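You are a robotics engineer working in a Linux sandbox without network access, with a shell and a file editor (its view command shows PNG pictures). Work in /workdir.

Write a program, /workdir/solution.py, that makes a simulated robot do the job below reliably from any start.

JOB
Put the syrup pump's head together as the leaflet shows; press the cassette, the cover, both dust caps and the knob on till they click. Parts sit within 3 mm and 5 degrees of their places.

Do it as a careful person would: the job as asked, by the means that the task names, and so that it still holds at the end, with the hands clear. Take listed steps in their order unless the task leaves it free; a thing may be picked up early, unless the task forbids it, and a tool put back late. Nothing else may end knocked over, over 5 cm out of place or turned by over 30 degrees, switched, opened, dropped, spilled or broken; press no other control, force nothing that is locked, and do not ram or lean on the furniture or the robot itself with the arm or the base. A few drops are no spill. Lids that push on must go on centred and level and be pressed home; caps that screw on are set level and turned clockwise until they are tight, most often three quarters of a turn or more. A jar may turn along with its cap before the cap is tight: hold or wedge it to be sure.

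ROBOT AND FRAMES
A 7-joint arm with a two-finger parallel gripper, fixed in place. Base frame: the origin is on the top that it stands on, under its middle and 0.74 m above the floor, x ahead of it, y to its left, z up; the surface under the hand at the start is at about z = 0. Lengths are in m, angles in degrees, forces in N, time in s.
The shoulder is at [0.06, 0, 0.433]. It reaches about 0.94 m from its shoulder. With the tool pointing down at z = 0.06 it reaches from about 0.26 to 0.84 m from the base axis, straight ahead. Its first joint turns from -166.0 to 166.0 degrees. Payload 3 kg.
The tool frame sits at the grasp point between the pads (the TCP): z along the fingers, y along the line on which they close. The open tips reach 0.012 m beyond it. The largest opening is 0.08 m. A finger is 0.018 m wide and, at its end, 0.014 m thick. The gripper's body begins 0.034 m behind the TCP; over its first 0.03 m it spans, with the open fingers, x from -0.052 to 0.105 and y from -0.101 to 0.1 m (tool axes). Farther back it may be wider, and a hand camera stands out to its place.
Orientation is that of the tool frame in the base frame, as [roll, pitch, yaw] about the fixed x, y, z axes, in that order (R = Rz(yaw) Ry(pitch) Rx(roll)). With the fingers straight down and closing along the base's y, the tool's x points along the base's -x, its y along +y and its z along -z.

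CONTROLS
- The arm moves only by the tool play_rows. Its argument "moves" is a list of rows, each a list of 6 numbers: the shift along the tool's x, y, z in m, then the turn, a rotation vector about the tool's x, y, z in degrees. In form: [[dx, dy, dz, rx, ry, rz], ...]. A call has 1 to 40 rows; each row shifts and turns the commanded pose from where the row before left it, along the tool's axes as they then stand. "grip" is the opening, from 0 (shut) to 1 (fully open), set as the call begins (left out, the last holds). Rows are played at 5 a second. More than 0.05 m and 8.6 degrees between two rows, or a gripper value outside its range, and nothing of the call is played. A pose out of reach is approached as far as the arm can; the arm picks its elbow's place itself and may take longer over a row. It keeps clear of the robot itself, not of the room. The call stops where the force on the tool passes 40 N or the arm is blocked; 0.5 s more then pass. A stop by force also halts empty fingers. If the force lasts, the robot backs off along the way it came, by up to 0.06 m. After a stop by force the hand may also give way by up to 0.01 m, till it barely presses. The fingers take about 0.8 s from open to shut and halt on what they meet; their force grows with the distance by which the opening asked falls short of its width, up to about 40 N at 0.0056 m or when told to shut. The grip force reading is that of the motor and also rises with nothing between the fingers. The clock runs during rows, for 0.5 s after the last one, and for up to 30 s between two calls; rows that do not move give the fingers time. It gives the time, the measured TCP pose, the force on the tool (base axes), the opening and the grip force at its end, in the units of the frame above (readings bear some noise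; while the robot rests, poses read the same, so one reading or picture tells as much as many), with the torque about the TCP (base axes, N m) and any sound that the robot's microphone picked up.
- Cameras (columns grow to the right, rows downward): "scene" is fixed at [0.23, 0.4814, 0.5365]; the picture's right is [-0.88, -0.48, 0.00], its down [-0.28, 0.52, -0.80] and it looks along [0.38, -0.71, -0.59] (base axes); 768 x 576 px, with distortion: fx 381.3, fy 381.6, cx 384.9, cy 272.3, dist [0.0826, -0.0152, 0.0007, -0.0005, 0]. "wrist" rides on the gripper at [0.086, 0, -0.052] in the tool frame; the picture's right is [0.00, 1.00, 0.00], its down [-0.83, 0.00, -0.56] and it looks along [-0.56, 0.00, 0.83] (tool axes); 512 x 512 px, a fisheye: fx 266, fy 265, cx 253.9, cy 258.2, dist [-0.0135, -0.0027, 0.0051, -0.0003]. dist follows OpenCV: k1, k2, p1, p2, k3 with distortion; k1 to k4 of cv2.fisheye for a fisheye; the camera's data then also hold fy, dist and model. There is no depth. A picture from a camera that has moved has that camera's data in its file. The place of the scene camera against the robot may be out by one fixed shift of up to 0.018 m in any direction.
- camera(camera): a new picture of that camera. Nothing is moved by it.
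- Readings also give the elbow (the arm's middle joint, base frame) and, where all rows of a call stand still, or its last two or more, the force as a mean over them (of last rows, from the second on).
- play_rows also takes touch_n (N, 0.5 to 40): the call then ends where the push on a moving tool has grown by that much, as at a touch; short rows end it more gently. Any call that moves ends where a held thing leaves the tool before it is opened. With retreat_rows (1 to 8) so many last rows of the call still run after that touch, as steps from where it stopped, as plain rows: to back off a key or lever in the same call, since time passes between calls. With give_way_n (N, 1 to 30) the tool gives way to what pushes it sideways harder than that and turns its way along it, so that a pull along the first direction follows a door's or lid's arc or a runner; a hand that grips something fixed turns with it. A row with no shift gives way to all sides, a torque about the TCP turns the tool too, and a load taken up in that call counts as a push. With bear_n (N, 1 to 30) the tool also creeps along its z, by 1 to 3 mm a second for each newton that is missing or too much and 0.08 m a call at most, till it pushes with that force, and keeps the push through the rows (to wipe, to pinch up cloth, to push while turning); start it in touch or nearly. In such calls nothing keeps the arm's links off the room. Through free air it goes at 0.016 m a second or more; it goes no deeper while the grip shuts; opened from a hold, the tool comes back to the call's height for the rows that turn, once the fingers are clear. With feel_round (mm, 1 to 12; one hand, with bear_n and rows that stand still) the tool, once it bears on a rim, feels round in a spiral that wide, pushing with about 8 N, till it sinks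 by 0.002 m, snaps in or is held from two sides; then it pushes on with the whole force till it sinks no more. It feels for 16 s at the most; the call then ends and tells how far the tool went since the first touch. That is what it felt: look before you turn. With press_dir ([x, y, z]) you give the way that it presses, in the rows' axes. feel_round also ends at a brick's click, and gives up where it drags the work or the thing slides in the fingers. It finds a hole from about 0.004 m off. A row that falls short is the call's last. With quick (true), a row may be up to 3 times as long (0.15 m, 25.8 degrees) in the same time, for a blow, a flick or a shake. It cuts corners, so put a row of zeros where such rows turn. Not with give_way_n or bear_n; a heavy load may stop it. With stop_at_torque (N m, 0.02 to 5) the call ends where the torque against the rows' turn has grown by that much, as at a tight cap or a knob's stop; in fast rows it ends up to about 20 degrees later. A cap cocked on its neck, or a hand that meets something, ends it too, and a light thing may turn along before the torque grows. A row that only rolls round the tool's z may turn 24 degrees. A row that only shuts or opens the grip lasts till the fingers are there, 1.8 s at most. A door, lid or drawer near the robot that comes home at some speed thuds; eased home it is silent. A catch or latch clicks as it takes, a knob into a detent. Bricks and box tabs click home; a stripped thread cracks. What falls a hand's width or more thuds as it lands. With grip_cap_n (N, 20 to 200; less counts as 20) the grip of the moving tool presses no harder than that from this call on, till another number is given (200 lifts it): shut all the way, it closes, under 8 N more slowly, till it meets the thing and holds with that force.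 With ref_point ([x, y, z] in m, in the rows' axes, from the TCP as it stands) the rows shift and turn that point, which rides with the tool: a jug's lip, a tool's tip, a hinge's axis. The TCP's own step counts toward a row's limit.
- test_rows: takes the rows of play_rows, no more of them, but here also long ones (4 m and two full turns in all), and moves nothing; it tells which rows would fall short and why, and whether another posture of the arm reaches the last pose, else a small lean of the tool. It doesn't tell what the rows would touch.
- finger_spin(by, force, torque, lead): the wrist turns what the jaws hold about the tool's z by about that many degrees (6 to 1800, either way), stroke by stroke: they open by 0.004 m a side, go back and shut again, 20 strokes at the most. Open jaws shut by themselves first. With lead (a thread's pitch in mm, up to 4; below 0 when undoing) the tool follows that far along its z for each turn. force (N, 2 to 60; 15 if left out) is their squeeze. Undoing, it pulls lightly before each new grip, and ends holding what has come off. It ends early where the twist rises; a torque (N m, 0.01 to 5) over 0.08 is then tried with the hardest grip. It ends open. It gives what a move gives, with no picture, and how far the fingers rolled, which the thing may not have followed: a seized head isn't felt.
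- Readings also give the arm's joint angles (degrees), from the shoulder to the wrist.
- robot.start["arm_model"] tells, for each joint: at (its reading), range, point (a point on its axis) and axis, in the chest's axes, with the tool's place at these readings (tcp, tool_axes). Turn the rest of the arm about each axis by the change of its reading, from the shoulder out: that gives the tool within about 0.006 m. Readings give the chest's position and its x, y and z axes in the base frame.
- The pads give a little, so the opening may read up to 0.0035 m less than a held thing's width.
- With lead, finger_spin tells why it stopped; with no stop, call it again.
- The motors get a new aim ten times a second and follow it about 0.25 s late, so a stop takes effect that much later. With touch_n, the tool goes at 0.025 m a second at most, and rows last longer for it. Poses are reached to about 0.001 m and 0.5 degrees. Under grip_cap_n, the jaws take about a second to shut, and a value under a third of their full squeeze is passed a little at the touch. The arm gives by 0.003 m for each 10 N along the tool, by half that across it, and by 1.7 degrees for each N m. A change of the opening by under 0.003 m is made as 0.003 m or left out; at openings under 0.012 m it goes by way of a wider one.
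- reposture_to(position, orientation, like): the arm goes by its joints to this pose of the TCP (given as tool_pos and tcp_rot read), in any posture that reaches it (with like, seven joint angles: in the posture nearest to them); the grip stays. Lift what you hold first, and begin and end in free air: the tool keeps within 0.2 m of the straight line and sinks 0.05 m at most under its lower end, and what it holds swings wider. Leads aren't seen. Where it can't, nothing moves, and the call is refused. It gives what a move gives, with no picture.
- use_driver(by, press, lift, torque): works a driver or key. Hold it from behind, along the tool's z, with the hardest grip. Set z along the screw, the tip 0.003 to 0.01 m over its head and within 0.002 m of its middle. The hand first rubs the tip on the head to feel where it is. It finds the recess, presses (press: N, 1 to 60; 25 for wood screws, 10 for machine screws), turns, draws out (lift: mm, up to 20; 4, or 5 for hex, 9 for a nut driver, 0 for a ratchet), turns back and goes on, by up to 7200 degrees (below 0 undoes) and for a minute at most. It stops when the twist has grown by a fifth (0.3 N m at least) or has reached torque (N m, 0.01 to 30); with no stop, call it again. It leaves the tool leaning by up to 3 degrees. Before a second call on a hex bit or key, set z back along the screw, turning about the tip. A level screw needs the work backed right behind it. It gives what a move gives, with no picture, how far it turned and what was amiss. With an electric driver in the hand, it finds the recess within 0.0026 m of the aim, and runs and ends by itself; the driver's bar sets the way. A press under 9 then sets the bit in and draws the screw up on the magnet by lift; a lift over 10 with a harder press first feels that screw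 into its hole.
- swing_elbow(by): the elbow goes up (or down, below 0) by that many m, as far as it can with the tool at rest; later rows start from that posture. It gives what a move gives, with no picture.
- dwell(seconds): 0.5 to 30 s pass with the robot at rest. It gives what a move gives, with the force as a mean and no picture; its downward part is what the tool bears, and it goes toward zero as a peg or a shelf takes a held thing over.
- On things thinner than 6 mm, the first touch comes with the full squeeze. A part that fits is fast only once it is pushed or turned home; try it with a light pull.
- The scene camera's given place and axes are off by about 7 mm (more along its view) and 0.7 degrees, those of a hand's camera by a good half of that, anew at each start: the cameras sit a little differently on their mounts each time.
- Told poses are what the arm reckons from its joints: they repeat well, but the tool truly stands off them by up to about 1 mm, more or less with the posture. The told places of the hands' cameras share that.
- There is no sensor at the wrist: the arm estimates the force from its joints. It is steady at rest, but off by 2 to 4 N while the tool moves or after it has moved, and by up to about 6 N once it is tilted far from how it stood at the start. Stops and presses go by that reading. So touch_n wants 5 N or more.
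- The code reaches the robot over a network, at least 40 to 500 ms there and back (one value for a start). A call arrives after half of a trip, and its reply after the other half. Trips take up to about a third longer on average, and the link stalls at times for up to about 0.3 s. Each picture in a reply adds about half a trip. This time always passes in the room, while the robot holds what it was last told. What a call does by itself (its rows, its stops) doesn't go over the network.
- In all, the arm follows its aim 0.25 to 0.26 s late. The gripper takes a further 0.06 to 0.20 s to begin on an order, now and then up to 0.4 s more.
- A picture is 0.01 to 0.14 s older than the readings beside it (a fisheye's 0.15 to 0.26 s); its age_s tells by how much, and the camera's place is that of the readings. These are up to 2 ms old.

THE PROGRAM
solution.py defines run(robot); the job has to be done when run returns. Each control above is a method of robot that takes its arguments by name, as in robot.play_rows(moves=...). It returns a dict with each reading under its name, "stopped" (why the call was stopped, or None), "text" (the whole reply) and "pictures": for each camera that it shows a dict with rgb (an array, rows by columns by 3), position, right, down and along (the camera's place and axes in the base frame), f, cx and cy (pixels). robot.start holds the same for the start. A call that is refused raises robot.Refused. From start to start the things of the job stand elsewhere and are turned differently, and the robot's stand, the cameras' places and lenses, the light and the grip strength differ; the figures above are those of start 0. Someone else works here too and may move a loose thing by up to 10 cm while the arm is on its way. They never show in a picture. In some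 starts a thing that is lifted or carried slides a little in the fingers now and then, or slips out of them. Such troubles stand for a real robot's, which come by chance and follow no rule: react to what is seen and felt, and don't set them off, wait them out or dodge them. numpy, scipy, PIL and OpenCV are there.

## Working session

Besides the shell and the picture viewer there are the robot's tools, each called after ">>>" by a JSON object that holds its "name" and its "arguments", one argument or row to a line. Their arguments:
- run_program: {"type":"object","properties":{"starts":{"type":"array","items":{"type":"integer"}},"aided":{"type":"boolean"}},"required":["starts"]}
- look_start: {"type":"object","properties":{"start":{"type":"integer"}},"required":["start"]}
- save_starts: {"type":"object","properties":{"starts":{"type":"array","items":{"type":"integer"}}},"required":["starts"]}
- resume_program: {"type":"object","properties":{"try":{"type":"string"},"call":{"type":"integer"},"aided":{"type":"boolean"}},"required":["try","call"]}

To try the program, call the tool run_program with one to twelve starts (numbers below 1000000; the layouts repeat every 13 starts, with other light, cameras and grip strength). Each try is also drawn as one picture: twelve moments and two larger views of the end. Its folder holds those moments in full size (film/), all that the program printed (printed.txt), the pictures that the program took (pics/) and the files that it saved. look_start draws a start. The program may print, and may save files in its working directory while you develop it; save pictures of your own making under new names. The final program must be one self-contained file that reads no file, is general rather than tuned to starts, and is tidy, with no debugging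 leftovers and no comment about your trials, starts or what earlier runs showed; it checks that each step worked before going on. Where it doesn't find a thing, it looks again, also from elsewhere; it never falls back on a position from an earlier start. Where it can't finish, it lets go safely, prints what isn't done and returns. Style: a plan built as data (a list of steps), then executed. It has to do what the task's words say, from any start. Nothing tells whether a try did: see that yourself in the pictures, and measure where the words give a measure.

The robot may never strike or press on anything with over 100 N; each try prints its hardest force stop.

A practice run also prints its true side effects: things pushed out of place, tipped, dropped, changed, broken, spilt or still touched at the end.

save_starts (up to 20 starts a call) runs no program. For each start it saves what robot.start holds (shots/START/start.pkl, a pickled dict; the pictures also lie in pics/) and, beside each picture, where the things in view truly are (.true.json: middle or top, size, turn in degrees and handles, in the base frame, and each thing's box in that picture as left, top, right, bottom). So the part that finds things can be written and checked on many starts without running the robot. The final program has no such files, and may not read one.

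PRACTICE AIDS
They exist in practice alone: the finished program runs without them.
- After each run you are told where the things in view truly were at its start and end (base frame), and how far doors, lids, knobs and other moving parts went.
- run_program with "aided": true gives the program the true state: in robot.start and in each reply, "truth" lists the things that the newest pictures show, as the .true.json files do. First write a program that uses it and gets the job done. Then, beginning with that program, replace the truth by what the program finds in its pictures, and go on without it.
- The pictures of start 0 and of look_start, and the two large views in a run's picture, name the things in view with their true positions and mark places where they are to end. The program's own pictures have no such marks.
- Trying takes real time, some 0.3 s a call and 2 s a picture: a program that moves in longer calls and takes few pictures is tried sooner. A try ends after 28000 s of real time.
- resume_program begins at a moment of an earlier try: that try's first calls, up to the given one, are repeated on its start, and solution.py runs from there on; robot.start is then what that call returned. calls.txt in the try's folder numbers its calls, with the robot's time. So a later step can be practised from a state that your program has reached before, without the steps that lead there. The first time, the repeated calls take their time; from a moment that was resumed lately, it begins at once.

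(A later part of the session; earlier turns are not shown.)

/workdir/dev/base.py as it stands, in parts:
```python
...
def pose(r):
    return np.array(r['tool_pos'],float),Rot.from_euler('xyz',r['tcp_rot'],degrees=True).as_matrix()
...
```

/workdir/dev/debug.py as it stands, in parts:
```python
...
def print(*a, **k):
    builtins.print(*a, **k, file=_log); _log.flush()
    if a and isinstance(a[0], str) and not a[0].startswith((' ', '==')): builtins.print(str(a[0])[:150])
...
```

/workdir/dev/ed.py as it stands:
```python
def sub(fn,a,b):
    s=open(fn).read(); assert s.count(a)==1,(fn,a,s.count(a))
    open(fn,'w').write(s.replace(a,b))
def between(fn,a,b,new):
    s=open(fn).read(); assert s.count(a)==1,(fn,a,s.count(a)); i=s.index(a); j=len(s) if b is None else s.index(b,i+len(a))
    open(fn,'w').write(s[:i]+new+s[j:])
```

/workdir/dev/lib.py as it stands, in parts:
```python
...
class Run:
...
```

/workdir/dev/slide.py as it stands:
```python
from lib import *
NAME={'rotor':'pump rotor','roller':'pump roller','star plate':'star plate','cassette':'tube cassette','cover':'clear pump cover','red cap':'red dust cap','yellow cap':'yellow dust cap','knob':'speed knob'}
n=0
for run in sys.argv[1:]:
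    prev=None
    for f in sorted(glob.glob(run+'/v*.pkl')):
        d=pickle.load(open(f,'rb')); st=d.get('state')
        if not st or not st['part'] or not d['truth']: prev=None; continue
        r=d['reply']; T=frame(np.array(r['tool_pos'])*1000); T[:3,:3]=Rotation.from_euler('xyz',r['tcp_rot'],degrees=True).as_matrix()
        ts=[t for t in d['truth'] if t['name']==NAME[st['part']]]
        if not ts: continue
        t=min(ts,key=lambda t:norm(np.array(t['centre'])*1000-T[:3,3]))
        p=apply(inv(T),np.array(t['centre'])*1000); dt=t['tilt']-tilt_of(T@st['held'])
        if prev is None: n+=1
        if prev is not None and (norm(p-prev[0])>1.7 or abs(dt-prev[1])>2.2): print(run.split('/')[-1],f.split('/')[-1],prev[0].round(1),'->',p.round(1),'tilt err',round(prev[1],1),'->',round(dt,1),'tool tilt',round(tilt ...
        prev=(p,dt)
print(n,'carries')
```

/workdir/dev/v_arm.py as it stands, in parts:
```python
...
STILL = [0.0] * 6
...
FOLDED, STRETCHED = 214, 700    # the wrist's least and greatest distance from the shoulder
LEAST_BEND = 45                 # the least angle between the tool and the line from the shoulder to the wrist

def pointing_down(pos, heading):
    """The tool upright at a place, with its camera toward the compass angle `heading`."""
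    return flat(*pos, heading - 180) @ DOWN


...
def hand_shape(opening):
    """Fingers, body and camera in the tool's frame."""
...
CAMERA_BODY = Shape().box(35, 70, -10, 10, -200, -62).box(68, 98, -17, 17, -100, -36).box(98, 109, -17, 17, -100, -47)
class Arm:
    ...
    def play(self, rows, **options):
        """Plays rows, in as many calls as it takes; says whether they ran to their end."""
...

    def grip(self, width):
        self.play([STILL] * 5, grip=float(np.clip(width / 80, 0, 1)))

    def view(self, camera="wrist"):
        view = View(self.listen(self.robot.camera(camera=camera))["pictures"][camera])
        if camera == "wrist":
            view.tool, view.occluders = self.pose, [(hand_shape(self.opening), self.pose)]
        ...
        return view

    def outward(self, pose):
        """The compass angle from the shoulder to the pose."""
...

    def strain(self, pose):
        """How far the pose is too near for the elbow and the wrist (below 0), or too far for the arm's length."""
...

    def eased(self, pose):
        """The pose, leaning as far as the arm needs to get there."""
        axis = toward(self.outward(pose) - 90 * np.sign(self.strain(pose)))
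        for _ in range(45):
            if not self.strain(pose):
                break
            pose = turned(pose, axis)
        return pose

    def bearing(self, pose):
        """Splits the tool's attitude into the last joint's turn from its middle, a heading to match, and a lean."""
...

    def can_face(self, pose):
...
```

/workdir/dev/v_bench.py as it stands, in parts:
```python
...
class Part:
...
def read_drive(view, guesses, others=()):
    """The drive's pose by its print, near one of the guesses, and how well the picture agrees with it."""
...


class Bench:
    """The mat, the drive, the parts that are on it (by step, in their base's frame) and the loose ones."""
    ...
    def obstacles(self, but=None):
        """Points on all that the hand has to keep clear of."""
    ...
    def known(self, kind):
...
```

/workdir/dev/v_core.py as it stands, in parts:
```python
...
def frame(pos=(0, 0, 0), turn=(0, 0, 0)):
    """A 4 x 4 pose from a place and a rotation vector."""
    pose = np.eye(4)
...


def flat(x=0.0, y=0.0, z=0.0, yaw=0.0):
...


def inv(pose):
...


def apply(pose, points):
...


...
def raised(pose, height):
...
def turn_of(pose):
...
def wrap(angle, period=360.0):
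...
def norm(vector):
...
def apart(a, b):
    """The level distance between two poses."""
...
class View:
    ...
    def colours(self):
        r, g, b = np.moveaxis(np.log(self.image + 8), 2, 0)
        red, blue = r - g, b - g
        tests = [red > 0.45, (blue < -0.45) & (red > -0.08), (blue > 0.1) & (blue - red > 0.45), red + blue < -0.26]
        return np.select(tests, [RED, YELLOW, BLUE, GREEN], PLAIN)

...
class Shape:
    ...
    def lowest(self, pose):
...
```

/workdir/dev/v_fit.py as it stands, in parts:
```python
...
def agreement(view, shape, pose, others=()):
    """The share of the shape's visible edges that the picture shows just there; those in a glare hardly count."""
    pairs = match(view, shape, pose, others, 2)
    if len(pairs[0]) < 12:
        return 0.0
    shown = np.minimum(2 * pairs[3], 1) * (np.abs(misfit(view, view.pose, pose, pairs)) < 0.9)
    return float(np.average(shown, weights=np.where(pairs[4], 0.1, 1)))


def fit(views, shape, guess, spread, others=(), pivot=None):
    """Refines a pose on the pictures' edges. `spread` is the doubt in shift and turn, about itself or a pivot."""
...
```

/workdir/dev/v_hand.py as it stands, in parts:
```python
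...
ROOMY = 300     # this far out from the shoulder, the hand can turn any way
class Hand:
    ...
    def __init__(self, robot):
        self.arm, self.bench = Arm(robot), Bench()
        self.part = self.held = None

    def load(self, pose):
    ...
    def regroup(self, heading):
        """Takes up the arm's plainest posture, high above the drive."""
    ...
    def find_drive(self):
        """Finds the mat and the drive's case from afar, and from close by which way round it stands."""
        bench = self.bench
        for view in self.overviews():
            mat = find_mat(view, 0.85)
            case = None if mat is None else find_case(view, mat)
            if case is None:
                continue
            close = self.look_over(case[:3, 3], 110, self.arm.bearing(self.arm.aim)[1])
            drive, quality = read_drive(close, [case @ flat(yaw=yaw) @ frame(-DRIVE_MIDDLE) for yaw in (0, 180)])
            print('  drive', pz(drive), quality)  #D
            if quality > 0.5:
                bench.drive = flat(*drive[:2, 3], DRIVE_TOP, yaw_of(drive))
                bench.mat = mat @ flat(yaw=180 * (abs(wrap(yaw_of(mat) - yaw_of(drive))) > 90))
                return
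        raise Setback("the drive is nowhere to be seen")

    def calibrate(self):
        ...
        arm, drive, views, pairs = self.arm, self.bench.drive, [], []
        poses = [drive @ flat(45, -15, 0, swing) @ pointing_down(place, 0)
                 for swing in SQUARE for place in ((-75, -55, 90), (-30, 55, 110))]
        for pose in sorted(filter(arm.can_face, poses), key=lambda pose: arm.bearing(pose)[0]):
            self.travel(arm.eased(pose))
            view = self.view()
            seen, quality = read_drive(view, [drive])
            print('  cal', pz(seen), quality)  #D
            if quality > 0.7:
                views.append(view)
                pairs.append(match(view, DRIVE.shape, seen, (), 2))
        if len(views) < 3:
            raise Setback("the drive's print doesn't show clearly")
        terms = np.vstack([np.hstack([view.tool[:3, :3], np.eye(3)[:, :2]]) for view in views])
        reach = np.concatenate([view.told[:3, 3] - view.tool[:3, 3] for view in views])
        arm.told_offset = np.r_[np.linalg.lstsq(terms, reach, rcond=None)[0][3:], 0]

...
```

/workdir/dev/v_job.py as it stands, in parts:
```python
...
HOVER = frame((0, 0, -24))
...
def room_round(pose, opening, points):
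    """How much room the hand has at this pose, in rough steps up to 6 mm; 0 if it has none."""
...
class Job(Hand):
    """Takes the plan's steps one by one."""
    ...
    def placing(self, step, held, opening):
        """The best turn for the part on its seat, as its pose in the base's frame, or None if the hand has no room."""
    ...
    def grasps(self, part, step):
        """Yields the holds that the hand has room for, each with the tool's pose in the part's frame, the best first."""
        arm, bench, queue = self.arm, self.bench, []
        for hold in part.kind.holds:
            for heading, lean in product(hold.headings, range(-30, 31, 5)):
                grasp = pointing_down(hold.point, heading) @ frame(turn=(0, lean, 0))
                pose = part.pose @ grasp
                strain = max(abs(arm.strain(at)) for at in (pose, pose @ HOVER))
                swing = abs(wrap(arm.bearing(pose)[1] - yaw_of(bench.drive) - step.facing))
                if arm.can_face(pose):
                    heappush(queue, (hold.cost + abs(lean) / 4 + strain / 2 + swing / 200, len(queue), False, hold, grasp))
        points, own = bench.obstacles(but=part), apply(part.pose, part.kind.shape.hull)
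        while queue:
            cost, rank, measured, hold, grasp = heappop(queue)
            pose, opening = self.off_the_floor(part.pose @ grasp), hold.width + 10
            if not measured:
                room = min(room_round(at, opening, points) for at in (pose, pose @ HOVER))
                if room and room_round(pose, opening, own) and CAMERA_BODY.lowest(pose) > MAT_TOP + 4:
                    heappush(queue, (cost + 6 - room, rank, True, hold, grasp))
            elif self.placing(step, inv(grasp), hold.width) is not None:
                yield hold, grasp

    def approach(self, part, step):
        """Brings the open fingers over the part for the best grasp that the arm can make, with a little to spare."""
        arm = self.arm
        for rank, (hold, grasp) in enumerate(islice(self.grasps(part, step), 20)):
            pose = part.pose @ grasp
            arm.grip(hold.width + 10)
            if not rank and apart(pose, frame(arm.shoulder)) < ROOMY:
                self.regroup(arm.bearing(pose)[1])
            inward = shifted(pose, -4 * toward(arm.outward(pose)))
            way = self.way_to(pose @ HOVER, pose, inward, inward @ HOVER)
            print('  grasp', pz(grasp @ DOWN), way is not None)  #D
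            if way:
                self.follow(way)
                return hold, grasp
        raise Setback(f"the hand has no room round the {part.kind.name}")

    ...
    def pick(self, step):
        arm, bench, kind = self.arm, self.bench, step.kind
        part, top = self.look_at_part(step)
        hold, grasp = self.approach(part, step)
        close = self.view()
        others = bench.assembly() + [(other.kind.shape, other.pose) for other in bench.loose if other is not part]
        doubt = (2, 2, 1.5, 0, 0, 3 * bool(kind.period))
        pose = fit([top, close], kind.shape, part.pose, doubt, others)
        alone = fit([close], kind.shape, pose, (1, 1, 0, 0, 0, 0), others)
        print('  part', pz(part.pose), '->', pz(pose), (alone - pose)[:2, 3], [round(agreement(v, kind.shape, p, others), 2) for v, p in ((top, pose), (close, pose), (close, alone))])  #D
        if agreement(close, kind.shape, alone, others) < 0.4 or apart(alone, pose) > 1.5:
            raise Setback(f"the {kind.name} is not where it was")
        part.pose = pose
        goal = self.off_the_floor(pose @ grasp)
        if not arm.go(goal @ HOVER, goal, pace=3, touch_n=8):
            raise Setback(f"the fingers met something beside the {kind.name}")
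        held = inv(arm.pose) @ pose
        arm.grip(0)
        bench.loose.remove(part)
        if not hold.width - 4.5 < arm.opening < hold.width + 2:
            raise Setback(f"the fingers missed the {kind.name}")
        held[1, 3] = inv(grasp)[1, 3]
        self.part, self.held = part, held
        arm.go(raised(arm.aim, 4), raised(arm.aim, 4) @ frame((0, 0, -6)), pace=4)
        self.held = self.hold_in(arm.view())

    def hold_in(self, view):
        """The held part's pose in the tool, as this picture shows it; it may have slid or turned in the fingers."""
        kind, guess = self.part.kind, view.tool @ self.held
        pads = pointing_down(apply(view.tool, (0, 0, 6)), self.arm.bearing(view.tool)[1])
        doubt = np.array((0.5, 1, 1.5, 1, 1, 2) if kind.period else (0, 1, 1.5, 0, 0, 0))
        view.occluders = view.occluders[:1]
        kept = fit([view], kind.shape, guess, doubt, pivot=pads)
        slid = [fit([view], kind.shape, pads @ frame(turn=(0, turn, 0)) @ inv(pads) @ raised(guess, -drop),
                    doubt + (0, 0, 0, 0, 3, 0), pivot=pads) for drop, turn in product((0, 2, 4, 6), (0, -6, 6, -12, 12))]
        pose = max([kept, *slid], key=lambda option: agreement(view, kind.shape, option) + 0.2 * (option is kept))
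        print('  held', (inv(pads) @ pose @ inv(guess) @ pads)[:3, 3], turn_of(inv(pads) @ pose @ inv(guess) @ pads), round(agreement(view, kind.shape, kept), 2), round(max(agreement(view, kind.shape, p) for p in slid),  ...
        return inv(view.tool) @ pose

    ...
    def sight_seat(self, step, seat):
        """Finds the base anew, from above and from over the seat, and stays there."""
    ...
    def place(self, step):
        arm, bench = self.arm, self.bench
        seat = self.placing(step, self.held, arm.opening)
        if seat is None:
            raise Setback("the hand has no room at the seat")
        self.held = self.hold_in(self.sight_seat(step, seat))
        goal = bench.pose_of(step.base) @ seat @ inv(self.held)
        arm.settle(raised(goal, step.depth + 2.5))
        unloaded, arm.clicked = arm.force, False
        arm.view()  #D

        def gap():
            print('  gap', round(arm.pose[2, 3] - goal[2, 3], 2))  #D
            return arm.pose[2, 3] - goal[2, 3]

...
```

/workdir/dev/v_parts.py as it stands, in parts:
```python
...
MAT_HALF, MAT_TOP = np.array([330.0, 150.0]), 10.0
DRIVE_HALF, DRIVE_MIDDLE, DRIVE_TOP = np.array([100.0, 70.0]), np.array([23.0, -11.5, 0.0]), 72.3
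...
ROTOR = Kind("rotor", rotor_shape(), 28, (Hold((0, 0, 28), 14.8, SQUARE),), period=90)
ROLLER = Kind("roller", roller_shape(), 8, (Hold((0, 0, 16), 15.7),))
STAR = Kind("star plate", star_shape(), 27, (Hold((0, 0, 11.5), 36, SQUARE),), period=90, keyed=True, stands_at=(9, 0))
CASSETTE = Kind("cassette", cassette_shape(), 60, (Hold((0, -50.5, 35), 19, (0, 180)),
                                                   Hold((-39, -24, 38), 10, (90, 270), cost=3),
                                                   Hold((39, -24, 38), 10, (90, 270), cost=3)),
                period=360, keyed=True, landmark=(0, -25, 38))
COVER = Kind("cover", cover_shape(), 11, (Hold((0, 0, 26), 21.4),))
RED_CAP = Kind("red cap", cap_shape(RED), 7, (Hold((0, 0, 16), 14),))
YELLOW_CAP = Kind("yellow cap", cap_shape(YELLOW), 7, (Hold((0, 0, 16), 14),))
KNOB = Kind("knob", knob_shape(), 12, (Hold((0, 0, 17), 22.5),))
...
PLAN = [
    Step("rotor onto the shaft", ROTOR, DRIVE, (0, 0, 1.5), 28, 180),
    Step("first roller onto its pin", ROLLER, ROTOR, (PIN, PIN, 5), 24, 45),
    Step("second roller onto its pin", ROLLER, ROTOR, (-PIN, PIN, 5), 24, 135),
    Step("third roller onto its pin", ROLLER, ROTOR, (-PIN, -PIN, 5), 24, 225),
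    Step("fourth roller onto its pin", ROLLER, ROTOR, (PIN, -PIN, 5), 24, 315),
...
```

```bash
cd /workdir/dev; cat >> lib.py <<'E'
KINDS={k.name:k for k in (ROTOR,ROLLER,STAR,CASSETTE,COVER,RED_CAP,YELLOW_CAP,KNOB)}
class FakeArm(Arm):
    def __init__(s): s.shoulder=np.array([60,0,433.]); s.roll_range=[-209,119]; s.opening=30
def job_at(R,i):
    st=pickle.load(open(R.f[i],'rb'))['state']; j=Job.__new__(Job); j.arm=FakeArm(); b=j.bench=Bench()
    b.drive,b.mat=st['drive'],st['mat']; b.built={PLAN[k]:p for k,p in st['built'].items()}
    b.loose=[Part(KINDS[n],p,q) for n,p,q in st['loose']]
    j.part=st['part'] and Part(KINDS[st['part']],None); j.held=st['held']; j.arm.aim=j.arm.pose=R[i].tool; j.arm.opening=R[i].opening
    return j
E
cat > t.py <<'E'
from lib import *
R=Run('/workdir/runs/015_start17'); j=job_at(R,86); arm=j.arm
part=j.bench.known(COVER)[0]; step=PLAN[7]; hold=COVER.holds[0]
pts=j.bench.obstacles(but=part); own=apply(part.pose,COVER.shape.hull); o=arm.outward(part.pose)
for h in (135,150,165,180,195):
  for lean in (-15,-20,-25,-30):
    g=pointing_down(hold.point,h)@frame(turn=(0,lean,0)); p=part.pose@g
    print(round(wrap(arm.bearing(p)[1]-o)),lean,'face',arm.can_face(p),'strain',round(arm.strain(p),1),round(arm.strain(p@HOVER),1),'room',room_round(p,31,pts),room_round(p@HOVER,31,pts),room_round(p,31,own),round(CAMERA_BODY.lowest(p),1),j.placing(step,inv(g),21.4) is not None)
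print([(round(wrap(arm.bearing(part.pose@g)[1]-o)),round(arm.bearing(part.pose@g)[2][1])) for _,g in islice(j.grasps(part,step),25)])
E
python3 t.py
```

```text
-48 -15 face True strain -9.9 -28.5 room 6 6 1 45.5 True
-48 -20 face True strain -0.2 -16.5 room 6 6 1 36.4 True
-48 -25 face True strain 0 -1.6 room 6 6 1 27.3 True
-48 -30 face True strain 0 0 room 6 6 1 18.2 True
-33 -15 face True strain -11.2 -28.6 room 6 6 1 45.5 True
-33 -20 face True strain -1.8 -16.4 room 6 6 1 36.4 True
-33 -25 face True strain 0 -1.3 room 6 6 1 27.3 True
-33 -30 face True strain 0 0 room 6 6 1 18.2 True
-18 -15 face True strain -12.2 -28.7 room 6 6 1 45.5 True
-18 -20 face True strain -3.1 -16.4 room 6 6 1 36.4 True
-18 -25 face True strain 0 -1.3 room 3 6 1 27.3 True
-18 -30 face True strain 0 0 room 0 6 1 18.2 True
-3 -15 face True strain -12.6 -28.7 room 6 6 1 45.5 True
-3 -20 face True strain -3.7 -16.5 room 6 6 1 36.4 True
-3 -25 face True strain 0 -1.3 room 3 6 1 27.3 True
-3 -30 face True strain 0 0 room 0 6 1 18.2 True
12 -15 face True strain -12.4 -28.7 room 6 6 1 45.5 True
12 -20 face True strain -3.4 -16.5 room 6 6 1 36.4 True
12 -25 face True strain 0 -1.3 room 3 6 1 27.3 True
12 -30 face True strain 0 0 room 0 6 1 18.2 True
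[(72, 25), (147, 25), (102, -25), (132, 25), (162, 25), (177, 25), (-168, 25), (117, 25), (87, 25), (-153, 25), (-33, -25), (87, -30), (87, 30), (72, -25), (87, -25), (72, -30), (72, 30), (102, -30), (102, 30), (102, 25), (-138, 25), (117, -30), (117, 30), (-48, -25), (132, 30)]
```

```bash
cd /workdir/dev; sed -n '/== cover/,$p' ../runs/015_start17/printed.txt | grep -v '^  grasp' | head -34 | cut -c1-150; grep -n 'test_rows' ../runs/015_start17/calls.txt | tail -3 | cut -c1-300
```

```text
== cover onto the cassette
   . t541.5 p[481.4 -76.6 241.9] e[-0.1  0.2 -0.2] r[-0.  -0.1  0. ] F[0.  1.5 0.3] o66.1 J[77, 10, -84, 150, 21, 30, 78]
   . t545.0 p[480.8 -76.9 241.8] e[0. 0. 0.] r[0. 0. 0.] F[-0.3  1.1 -1.7] o66.1 J[4, 1, -14, 151, 0, 28, 93]
   . t549.9 p[260.9  -5.6  66. ] e[ 1.1 -0.4 -0.1] r[-0.1  0.2  0.1] F[-1.   1.  -0.7] o66.1 J[-5, 28, 10, 172, 25, -9, -6]
   view 78
   . t552.8 p[260.8  -5.5  66.1] e[-0.1  0.1  0.1] r[-0.2 -0.5  0. ] F[-0.3  1.2 -0.7] o31.1 J[-5, 28, 10, 173, 25, -10, -6]
   . t557.2 p[480.  -77.  242.6] e[-1.5 -0.2  0.5] r[-0.2 -0.2  0.2] F[-0.7  1.7 -0.7] o31.1 J[9, 0, -20, 152, 0, 28, 63]
   . t558.7 p[480.  -77.1 242.5] e[0. 0. 0.] r[0. 0. 0.] F[-0.7  1.6 -0.9] o31.1 J[9, 0, -20, 152, 0, 28, 63]
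  no way to (188.54 21.41 57.54 yaw -73.35 tilt 25.00)
   . t561.0 p[480.  -77.1 242.5] e[0. 0. 0.] r[ 0. -0. -0.] F[-0.6  1.9 -0.9] o31.1 J[9, 0, -20, 152, 0, 28, 63]
  no way to (189.11 1.82 57.54 yaw -103.35 tilt 25.00)
   . t563.4 p[480.  -77.  242.5] e[0.  0.1 0. ] r[ 0. -0. -0.] F[-0.6  1.5 -0.6] o31.1 J[9, 0, -20, 152, 0, 28, 63]
  no way to (200.38 6.87 57.54 yaw -28.35 tilt 25.00)
   . t565.8 p[480.  -77.  242.5] e[0.  0.1 0. ] r[ 0. -0. -0.] F[-0.6  1.6 -0.8] o31.1 J[9, 0, -20, 152, 0, 28, 63]
  no way to (198.82 4.73 57.54 yaw -43.35 tilt 25.00)
   . t568.1 p[480.  -77.  242.5] e[0.  0.1 0. ] r[ 0. -0. -0.] F[-0.6  1.7 -0.8] o31.1 J[9, 0, -20, 152, 0, 28, 63]
  no way to (201.32 9.35 57.54 yaw -13.35 tilt 25.00)
   . t570.5 p[480.  -77.1 242.5] e[0. 0. 0.] r[ 0. -0. -0.] F[-0.6  1.8 -0.8] o31.1 J[9, 0, -20, 152, 0, 28, 63]
  no way to (191.74 1.55 57.54 yaw -88.35 tilt 25.00)
   . t572.8 p[480.  -77.  242.5] e[0.  0.1 0. ] r[ 0. -0. -0.] F[-0.7  1.8 -1. ] o31.1 J[9, 0, -20, 152, 0, 28, 63]
  no way to (201.59 11.98 57.54 yaw 1.65 tilt 25.00)
   . t575.2 p[480.  -77.  242.6] e[0.  0.1 0.1] r[ 0. -0. -0.] F[-0.7  2.  -0.9] o31.1 J[9, 0, -20, 152, 0, 28, 63]
  no way to (196.77 3.06 57.54 yaw -58.35 tilt 25.00)
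   . t577.6 p[480.  -77.  242.5] e[0.  0.1 0. ] r[ 0. -0. -0.] F[-0.8  1.9 -0.7] o31.1 J[9, 0, -20, 152, 0, 28, 63]
  no way to (201.17 14.60 57.54 yaw 16.65 tilt 25.00)
   . t579.9 p[480.  -77.  242.5] e[0.  0.1 0. ] r[ 0. -0. -0.] F[-0.7  1.9 -0.8] o31.1 J[9, 0, -20, 152, 0, 28, 63]
  no way to (191.16 21.83 57.54 yaw -88.35 tilt 25.00)
   . t582.3 p[480.  -77.  242.5] e[0.  0.1 0. ] r[ 0. -0. -0.] F[-0.9  2.  -0.8] o31.1 J[9, 0, -20, 152, 0, 28, 63]
  no way to (193.79 21.56 57.54 yaw -103.35 tilt 25.00)
   . t584.6 p[480.  -77.1 242.5] e[0. 0. 0.] r[ 0. -0. -0.] F[-0.8  1.8 -0.8] o31.1 J[9, 0, -20, 152, 0, 28, 63]
  no way to (200.08 17.01 57.54 yaw 31.65 tilt 25.00)
   . t587.0 p[480.  -77.  242.5] e[0.  0.1 0. ] r[ 0. -0. -0.] F[-0.8  1.7 -0.7] o31.1 J[9, 0, -20, 152, 0, 28, 63]
  no way to (200.38 6.87 57.54 yaw 151.65 tilt 25.00)
   . t589.6 p[480.  -77.  242.5] e[0.  0.1 0. ] r[ 0. -0. -0.] F[-0.9  2.  -0.8] o31.1 J[9, 0, -20, 152, 0, 28, 63]
452:452 725.6 s test_rows
455:455 732.7 s test_rows
458:458 739.9 s test_rows
```

```bash
cd /workdir/dev; sed -n '/== cassette/,/== cover/p' ../runs/015_start22/printed.txt | cut -c1-175 | sed -n '6,48p'; python3 slide.py /workdir/runs/015*; cat > t.py <<'E'
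from lib import *
out=[]
for s in range(33):
    d=pickle.load(open(f'/workdir/shots/{s}/start.pkl','rb')); im=cv2.GaussianBlur(np.asarray(d['pictures']['wrist']['rgb']).astype(np.float32),(0,0),1)
    r,g,b=np.moveaxis(np.log(im+8),2,0); m=(im.mean(2)>150)&(r+b-2*g>-0.2)
    out.append(round(float(np.percentile((b-r)[m],97)),2))
print(out)
E
python3 t.py
```

```text
   . t471.8 p[ 152.2 -274.3  158.4] e[ 2.1  0.8 -1.6] r[-0.2 -0.1 -0.3] F[-0.1 -0.5  1.3] o39.4 J[-28, 4, -35, 172, 27, 6, 46]
   view 68
  loose [('cover', 209, -131, 10, 1.69), ('cassette', 149, -276, 10, 1.69), ('red cap', 273, -194, 10, 1.63), ('yellow cap', 311, -233, 10, 1.5), ('knob', 355, -285, 10, 1.06)
   . t480.1 p[  98.3 -325.2  115. ] e[-0.8 -0.2  0.4] r[ 0.1  0.1 -0.1] F[-0.7  0.9  0.2] o39.4 J[-64, 19, -6, 160, 56, 2, 9]
   view 69
   . t484.7 p[  98.3 -325.2  115. ] e[0. 0. 0.] r[ 0.1 -0.1  0. ] F[-0.7  0.9  0.2] o28.6 J[-64, 19, -6, 160, 56, 2, 9]
   . t494.1 p[ 342.5 -402.1  242.1] e[-0.4  0.2 -0.3] r[0.1 0.1 0.1] F[-1.4  0.6 -1.1] o28.6 J[-62, 9, 7, 139, -2, 32, -188]
   . t495.6 p[ 342.5 -402.   242.2] e[-0.4  0.3 -0.2] r[ 0.1  0.1 -0. ] F[-1.4  0.7 -1.1] o28.6 J[-62, 9, 7, 139, -2, 32, -188]
  grasp (0.00 -50.50 35.00 yaw 0.00 tilt 0.00) True
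   . t500.3 p[ 184.2 -240.5   68.1] e[-0.3 -0.7 -0.5] r[-0.  0. -0.] F[1.4 1.  0.7] o28.6 J[-59, 30, -6, 169, -9, -19, -190]
   view 70
  part (148.71 -275.50 9.59 yaw 134.93 tilt 0.00) -> (148.56 -275.56 9.93 yaw 134.92 tilt 0.00) [-0.37  0.14] [0.95, 0.81, 0.91]
   . t504.1 p[ 184.4 -240.1   44.5] e[ 0.1 -0.2 -0.4] r[-0.  0. -0.] F[ 0.5  1.1 -0.1] o28.6 J[-57, 37, -8, 166, -13, -23, -186]
   . t506.2 p[ 184.4 -240.    44.5] e[ 0.1 -0.1 -0.4] r[ 0.1 -0.1 -0. ] F[ 0.1  1.2 -0.3] o18.7 J[-57, 37, -8, 166, -13, -23, -186]
   . t508.1 p[ 184.6 -239.7   54.7] e[ 0.3  0.2 -0.2] r[ 0.1 -0.1 -0. ] F[ 0.9  1.4 -0.8] o18.7 J[-57, 34, -8, 167, -13, -22, -186]
   view 71 [tube cassette in tool [-0.1 43.1  9.6] tilt 0]
  held [-0.89  0.56 -0.05] [-0.12  0.23 -0.1 ] 0.85 0.85 kept
   . t513.4 p[ 230.7 -337.7  132.9] e[0.8 0.6 0.5] r[-0.1 -0.2  0.1] F[-0.2 -0.3 -1.7] o18.7 J[-74, 17, 7, 157, -17, 7, -186]
   view 72 [tube cassette in tool [-0.2 43.1  8.8] tilt 0]
  base (307.43 -437.60 72.44 yaw 134.88 tilt 0.00) -> (307.46 -437.61 72.25 yaw 134.99 tilt 0.00) 1.0
   . t518.2 p[ 344.3 -402.6  164.6] e[-0.  -0.3 -0.2] r[-0. -0.  0.] F[ 0.1  1.1 -1.3] o18.7 J[-70, 21, 14, 138, -13, 22, -180]
   view 73 [tube cassette in tool [-0.5 42.2  9.5] tilt 0]
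  base (307.44 -437.54 72.00 yaw 134.97 tilt 0.00) [1.0, 0.95]
  held [ 0.25 -0.51 -0.04] [ 0.04 -0.12 -0.12] 0.82 0.82 kept
   . t521.0 p[ 343.7 -402.2  153.2] e[-0.1  0.2  0.2] r[0.1 0.1 0.2] F[-0.3  0.6 -1.8] o18.7 J[-70, 23, 13, 137, -14, 21, -180]
   view 74 [tube cassette in tool [-0.5 42.8 16.1] tilt 0]
   . t528.2 p[ 344.  -402.6  114.5] e[ 0.2 -0.2 10.5] r[-0.3  0.3  0.1] F[0.1 2.1 3.4] o18.7 J[-67, 29, 9, 136, -18, 16, -176] stopped in row 29: the force on the tool changed
  gap 8.02
  gap 8.02
   . t529.7 p[ 343.6 -402.1  114.4] e[-0.4  0.4  1.4] r[-0.1 -0.1  0. ] F[1.1 0.2 3.5] o18.7 J[-67, 29, 9, 136, -18, 16, -176]
  gap 7.92
   . t531.2 p[ 344.  -402.3  114.2] e[-0.2  0.2  2.7] r[-0.1  0.1  0. ] F[-1.   1.7  7.7] o18.7 J[-66, 29, 9, 136, -18, 16, -176]
  gap 7.72
   . t532.7 p[ 344.2 -402.3  114. ] e[0.1 0.1 4. ] r[-0.4  0.2  0. ] F[0.  1.  9.4] o18.7 J[-66, 29, 9, 136, -18, 16, -176]
  gap 7.52
   . t534.2 p[ 344.1 -402.3  113.6] e[-0.   0.   5.1] r[-0.4  0.3  0. ] F[-0.5  2.1 11.3] o18.7 J[-66, 29, 9, 136, -18, 16, -176]
  gap 7.12
   . t535.7 p[ 343.8 -401.8  114.4] e[-0.3  0.5  0.8] r[-0.1 -0.1  0.1] F[1.9 0.1 2.2] o18.7 J[-67, 29, 9, 136, -18, 16, -176]
  gap 7.92
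  gap 7.92
cassette onto the posts: the cassette doesn't slide on
   . t537.8 p[ 343.9 -401.7  144.5] e[0.1 0.1 0.1] r[ 0.1  0.1 -0.1] F[ 0.   0.3 -0.9] o18.7 J[-69, 24, 12, 137, -16, 20, -178]
== cassette onto the posts
015_start17 v061_starplate.pkl [-0.6  0.5  9.7] -> [ 0.3 -0.7  8.7] tilt err -0.0 -> 0.3 tool tilt 1 o 0.033
015_start22 v035_secondroller.pkl [-0.7 -0.5  5.8] -> [-1.8  0.4  8.3] tilt err -0.4 -> -0.1 tool tilt 15 o 0.015
015_start22 v074_cassetteonto.pkl [-0.5 42.2  9.5] -> [-0.5 42.8 16.1] tilt err -0.0 -> -0.1 tool tilt 0 o 0.0187
015_start25 v053_fourthroller.pkl [1.6 0.1 6.6] -> [1.5 0.4 7.5] tilt err -0.1 -> 14.0 tool tilt 29 o 0.015
34 carries
[-0.25, -0.14, 0.0, -0.05, -0.05, -0.18, -0.14, -0.01, -0.14, 0.0, -0.0, -0.01, -0.17, 0.09, -0.14, -0.09, -0.05, -0.11, 0.0, -0.12, -0.01, -0.16, -0.17, -0.0, -0.03, -0.06, -0.21, -0.22, -0.19, -0.02, -0.16, -0.16, -0.13]
```

```bash
cd /workdir/dev; python3 - <<'E'
from ed import *
sub('v_core.py','(blue > 0.1) & (blue - red > 0.45)','(blue > 0.1) & (blue - red > 0.28)')
sub('v_fit.py','np.where(pairs[4], 0.1, 1)','np.where(pairs[4], 0.35, 1)')
between('v_job.py','    def hold_in(self, view):','    # ---','''    def check_hold(self, view):
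        """Brings the held part's pose in the tool up to date: it may have slid or turned in the fingers."""
        kind, guess = self.part.kind, view.tool @ self.taken
        pads = pointing_down(apply(view.tool, (0, 0, 6)), self.arm.bearing(view.tool)[1])
        doubt = np.array((0.5, 1, 1.5, 1, 1, 2) if kind.period else (0, 1, 1.5, 0, 0, 0))
        view.occluders, options = view.occluders[:1], []
        for drop, turn in product(range(0, 11, 2), (0, -5, 5, -10, 10)):
            start = pads @ frame(turn=(0, turn, 0)) @ inv(pads) @ raised(guess, -drop)
            pose = fit([view], kind.shape, start, doubt + (0, 0, 0, 0, 2 * bool(turn), 0), pivot=pads)
            shown = agreement(view, kind.shape, pose)
            if shown > 0.7 or not options:
                options.append((shown - 0.12 * bool(drop) - 0.2 * bool(turn) - 0.005 * abs(turn), pose))
        pose = max(options, key=lambda option: option[0])[1]
        print('  held', (inv(pads) @ pose @ inv(guess) @ pads)[:3, 3], turn_of(inv(pads) @ pose @ inv(guess) @ pads), round(options[0][0], 2), round(agreement(view, kind.shape, pose), 2), 'kept' if pose is options[0][1] else 'SLID')  #D
        self.held = inv(view.tool) @ pose

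''')
sub('v_job.py','self.part, self.held = part, held\n','self.part, self.held, self.taken = part, held, held\n')
sub('v_job.py','        self.held = self.hold_in(arm.view())\n','        self.check_hold(arm.view())\n')
sub('v_job.py','        self.held = self.hold_in(self.sight_seat(step, seat))\n','        self.check_hold(self.sight_seat(step, seat))\n')
sub('v_hand.py','self.part = self.held = None','self.part = self.held = self.taken = None')
sub('v_arm.py','''    def eased(self, pose):''','''    def fouls_itself(self, pose):
        """Whether the hand would come too near the robot's own column."""
        points = np.vstack([hand_shape(0).hull, CAMERA_BODY.hull])
        points = apply(pose, points[points[:, 2] > -60]) - self.shoulder
        return np.linalg.norm(points[:, :2], axis=1).min() < COLUMN

    def eased(self, pose):''')
sub('v_arm.py','LEAST_BEND = 45 ','COLUMN = 88                     # the room that the robot itself takes round its first axis\nLEAST_BEND = 45 ')
sub('v_job.py','if room and room_round(pose, opening, own) and CAMERA_BODY.lowest(pose) > MAT_TOP + 4:','clear = CAMERA_BODY.lowest(pose) > MAT_TOP + 4 and not arm.fouls_itself(pose)\n                if room and clear and room_round(pose, opening, own):')
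sub('v_job.py','''        for rank, (hold, grasp) in enumerate(islice(self.grasps(part, step), 20)):
            pose = part.pose @ grasp
            arm.grip(hold.width + 10)
            if not rank and apart(pose, frame(arm.shoulder)) < ROOMY:
                self.regroup(arm.bearing(pose)[1])
''','''        for hold, grasp in islice(self.grasps(part, step), 20):
            pose = part.pose @ grasp
            heading = arm.bearing(pose)[1]
            arm.grip(hold.width + 10)
            if apart(pose, frame(arm.shoulder)) < ROOMY and max(arm.twist, abs(heading - arm.bearing(arm.aim)[1])) > 25:
                self.regroup(heading)
''')
sub('v_arm.py','''    def grip(self, width):
        self.play([STILL] * 5, grip=float(np.clip(width / 80, 0, 1)))''','''    def grip(self, width):
        if abs(width - self.opening) > 1:
            self.play([STILL] * 5, grip=float(np.clip(width / 80, 0, 1)))''')
sub('v_hand.py','if quality > 0.5:','if quality > 0.45:')
sub('v_hand.py','if quality > 0.7:','if quality > 0.5:')
E
cat > t.py <<'E'
from lib import *
C=Run('/workdir/runs/015_start18'); P=flat(499,-112,72.3,179)@frame(-DRIVE_MIDDLE)
for i in (2,4,6,8,12):
    v=C[i]
    print(i,[round(q,2) for p,q in (read_drive(v,[P]),read_drive(v,[flat(499,-112,72.3,-1)@frame(-DRIVE_MIDDLE)]))])
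R=Run('/workdir/runs/015_start17'); j=job_at(R,86); arm=j.arm
part=j.bench.known(COVER)[0]; step=PLAN[7]; o=arm.outward(part.pose)
print([(round(wrap(arm.bearing(part.pose@g)[1]-o)),round(arm.bearing(part.pose@g)[2][1])) for _,g in islice(j.grasps(part,step),25)])
for run,ii in (('015_start25',(50,52,53)),('015_start22',(33,34,35,73,74,76)),('014_start13',(87,91,95,16,25,67))):
    R=Run('/workdir/runs/'+run)
    for i in ii:
        j=job_at(R,i)
        if not j.part: continue
        k=i
        while job_at(R,k-1).part: k-=1
        j.taken=job_at(R,k).held
        print(run,i,j.part.kind.name,end=''); j.check_hold(R[i])
E
python3 t.py
```

```text
2 [0.73, 0.33]
4 [0.58, 0.48]
6 [0.32, 0.41]
8 [0.53, 0.48]
12 [0.64, 0.42]
[(-33, -25), (-33, -30), (12, -25), (-3, -25), (-18, -25), (12, -20), (-3, -20), (-18, -20), (-33, -20), (12, -15), (-3, -15)]
015_start25 50 roller  held [-0.   -0.6  -0.34] [ 0.  0. -0.] 0.66 0.66 kept
015_start25 52 roller  held [0.   0.06 0.47] [0. 0. 0.] 0.5 0.5 kept
015_start25 53 roller  held [ 0.   -0.12  0.  ] [ 0. -0.  0.] 0.65 0.65 kept
015_start22 33 roller  held [-0.    0.24 -0.26] [ 0. -0.  0.] 0.96 0.96 kept
015_start22 34 roller  held [ 0.    0.35 -0.45] [-0. -0. -0.] 0.91 0.91 kept
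015_start22 35 roller  held [0.   0.38 1.78] [ 0. -0. -0.] 0.88 0.88 kept
015_start22 73 cassette  held [-0.55  0.01 -0.19] [-0.03  0.12 -0.17] 0.82 0.82 kept
015_start22 74 cassette  held [-0.18  0.33  6.83] [ 0.39  0.22 -0.02] 0.26 0.85 SLID
015_start22 76 cassette  held [-0.56 -0.11  6.45] [0.26 0.23 0.  ] 0.26 0.85 SLID
014_start13 87 cover  held [-0.    0.51  1.79] [ 0.   -5.46 -0.  ] 0.35 0.97 SLID
014_start13 91 cover  held [0.   0.35 2.05] [-0.  0. -0.] 0.6 1.0 SLID
014_start13 95 cover  held [ 0.   -0.07  2.01] [ 0. -0.  0.] 0.56 1.0 SLID
014_start13 16 rotor  held [-0.48  0.07 -0.73] [-0.01 -0.07  4.04] 0.72 0.72 kept
014_start13 25 roller  held [ 0.    0.32 -0.29] [-0.  0.  0.] 0.99 0.99 kept
014_start13 67 star plate  held [-0.11  0.35  0.15] [-0.04  0.47  0.23] 0.43 0.43 kept
```

```bash
cd /workdir/dev; ls; wc -l v_*.py; cat build.py; cat debug.py; cat show.sh
```

```text
base.py
build.py
cam.py
debug.py
ed.py
ev.py
h5.npy
h5b.npy
lib.py
mfit.py
old
order.txt
show.sh
slide.py
t.py
top.npy
v_arm.py
v_bench.py
v_core.py
v_fit.py
v_hand.py
v_job.py
v_parts.py
x_reach.py
  170 v_arm.py
  174 v_bench.py
  309 v_core.py
  123 v_fit.py
  152 v_hand.py
  290 v_job.py
  169 v_parts.py
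 1387 total
"""build.py [final] [extra.py]: writes /workdir/solution.py"""
import sys
src=''.join(open(f'/workdir/dev/{n}.py').read() for n in open('/workdir/dev/order.txt').read().split())
if 'final' in sys.argv:
    src=''.join(l for l in src.splitlines(True) if not l.rstrip().endswith('#D'))
else:
    src+=open('/workdir/dev/debug.py').read()
    for a in sys.argv[1:]: src+='\n\n'+open('/workdir/dev/'+a).read()
compile(src,'solution','exec')
open('/workdir/solution.py','w').write(src); print(len(src.splitlines()),'lines')


import pickle, time
import builtins
_log = open('log.txt', 'w')
def print(*a, **k):
    builtins.print(*a, **k, file=_log); _log.flush()
    if a and isinstance(a[0], str) and not a[0].startswith((' ', '==')): builtins.print(str(a[0])[:150])
_n = [0]; _tag = ['prep']
def tag(t): _tag[0] = ''.join(t.split()[:2]); print('==', t)
np.set_printoptions(precision=2, suppress=True, linewidth=190)
def pz(P): return f"({P[0,3]:.2f} {P[1,3]:.2f} {P[2,3]:.2f} yaw {yaw_of(P):.2f} tilt {tilt_of(P):.2f})"
_view = Arm.view
def _dview(self, camera='wrist'):
    r = self.robot.camera(camera=camera)
    class R:
        def camera(s, camera): return r
    rob = self.robot; self.robot = R()
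    try: v = _view(self, camera)
    finally: self.robot = rob
    job = _job[0]
    state = dict(drive=job.bench.drive, mat=job.bench.mat, built={PLAN.index(s): p for s, p in job.bench.built.items()},
                 loose=[(p.kind.name, p.pose, p.quality) for p in job.bench.loose], held=job.held, part=job.part and job.part.kind.name)
    pickle.dump(dict(pic=r['pictures'][camera], reply={k: x for k, x in self.reply.items() if k not in ('pictures', 'truth', 'arm_model')},
                     truth=r.get('truth'), corr=self.mount_error, off=self.told_offset, state=state), open(f'v{_n[0]:03d}_{_tag[0]}.pkl', 'wb'))
    near = [t for t in r.get('truth') or [] if job.part and norm(np.array(t['centre']) * 1000 - self.pose[:3, 3]) < 60 and 'drive' not in t['name']]
    print(f'   view {_n[0]}', *[f"[{t['name']} in tool {apply(inv(self.pose), np.array(t['centre']) * 1000).round(1)} tilt {t.get('tilt')}]" for t in near if job.part.kind.name in t['name'] or job.part.kind.name.split()[0] in t['name']][:1])
    _n[0] += 1
    return v
Arm.view = _dview
_note = Arm.note
def _dnote(self, reply, aim=None):
    self.reply = reply
    _note(self, reply, aim)
    known = ('clock', 'tool_pos', 'tcp_rot', 'force', 'ft_torque', 'opening', 'gripper_force', 'joint angles', 'elbow', 'joints allow', 'chest ', 'truth', 'mean force', 'stops so far')
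    extra = [l for l in reply['text'].splitlines() if not l.startswith(known)]
    e = (self.pose[:3, 3] - aim[:3, 3]) if aim is not None else np.zeros(3)
    r = turn_of(self.pose @ inv(aim)) if aim is not None else np.zeros(3)
    print(f"   . t{reply['clock']} p{self.pose[:3,3]} e{e.round(1)} r{r.round(1)} F{self.force} o{self.opening:.1f} J{np.round(self.joints).astype(int).tolist()}", *extra)
Arm.note = _dnote
_job = [None]
_init = Hand.__init__
def _dinit(self, robot): _job[0] = self; _init(self, robot)
Hand.__init__ = _dinit
#!/bin/bash
# show.sh run : condensed log
f=/workdir/runs/$1/log.txt; [ -f $f ] || f=/workdir/runs/$1/printed.txt
grep -v '^   \. \|^   view\|^  loose\|^  cal (\|^  case' $f | cut -c1-${2:-170}
```

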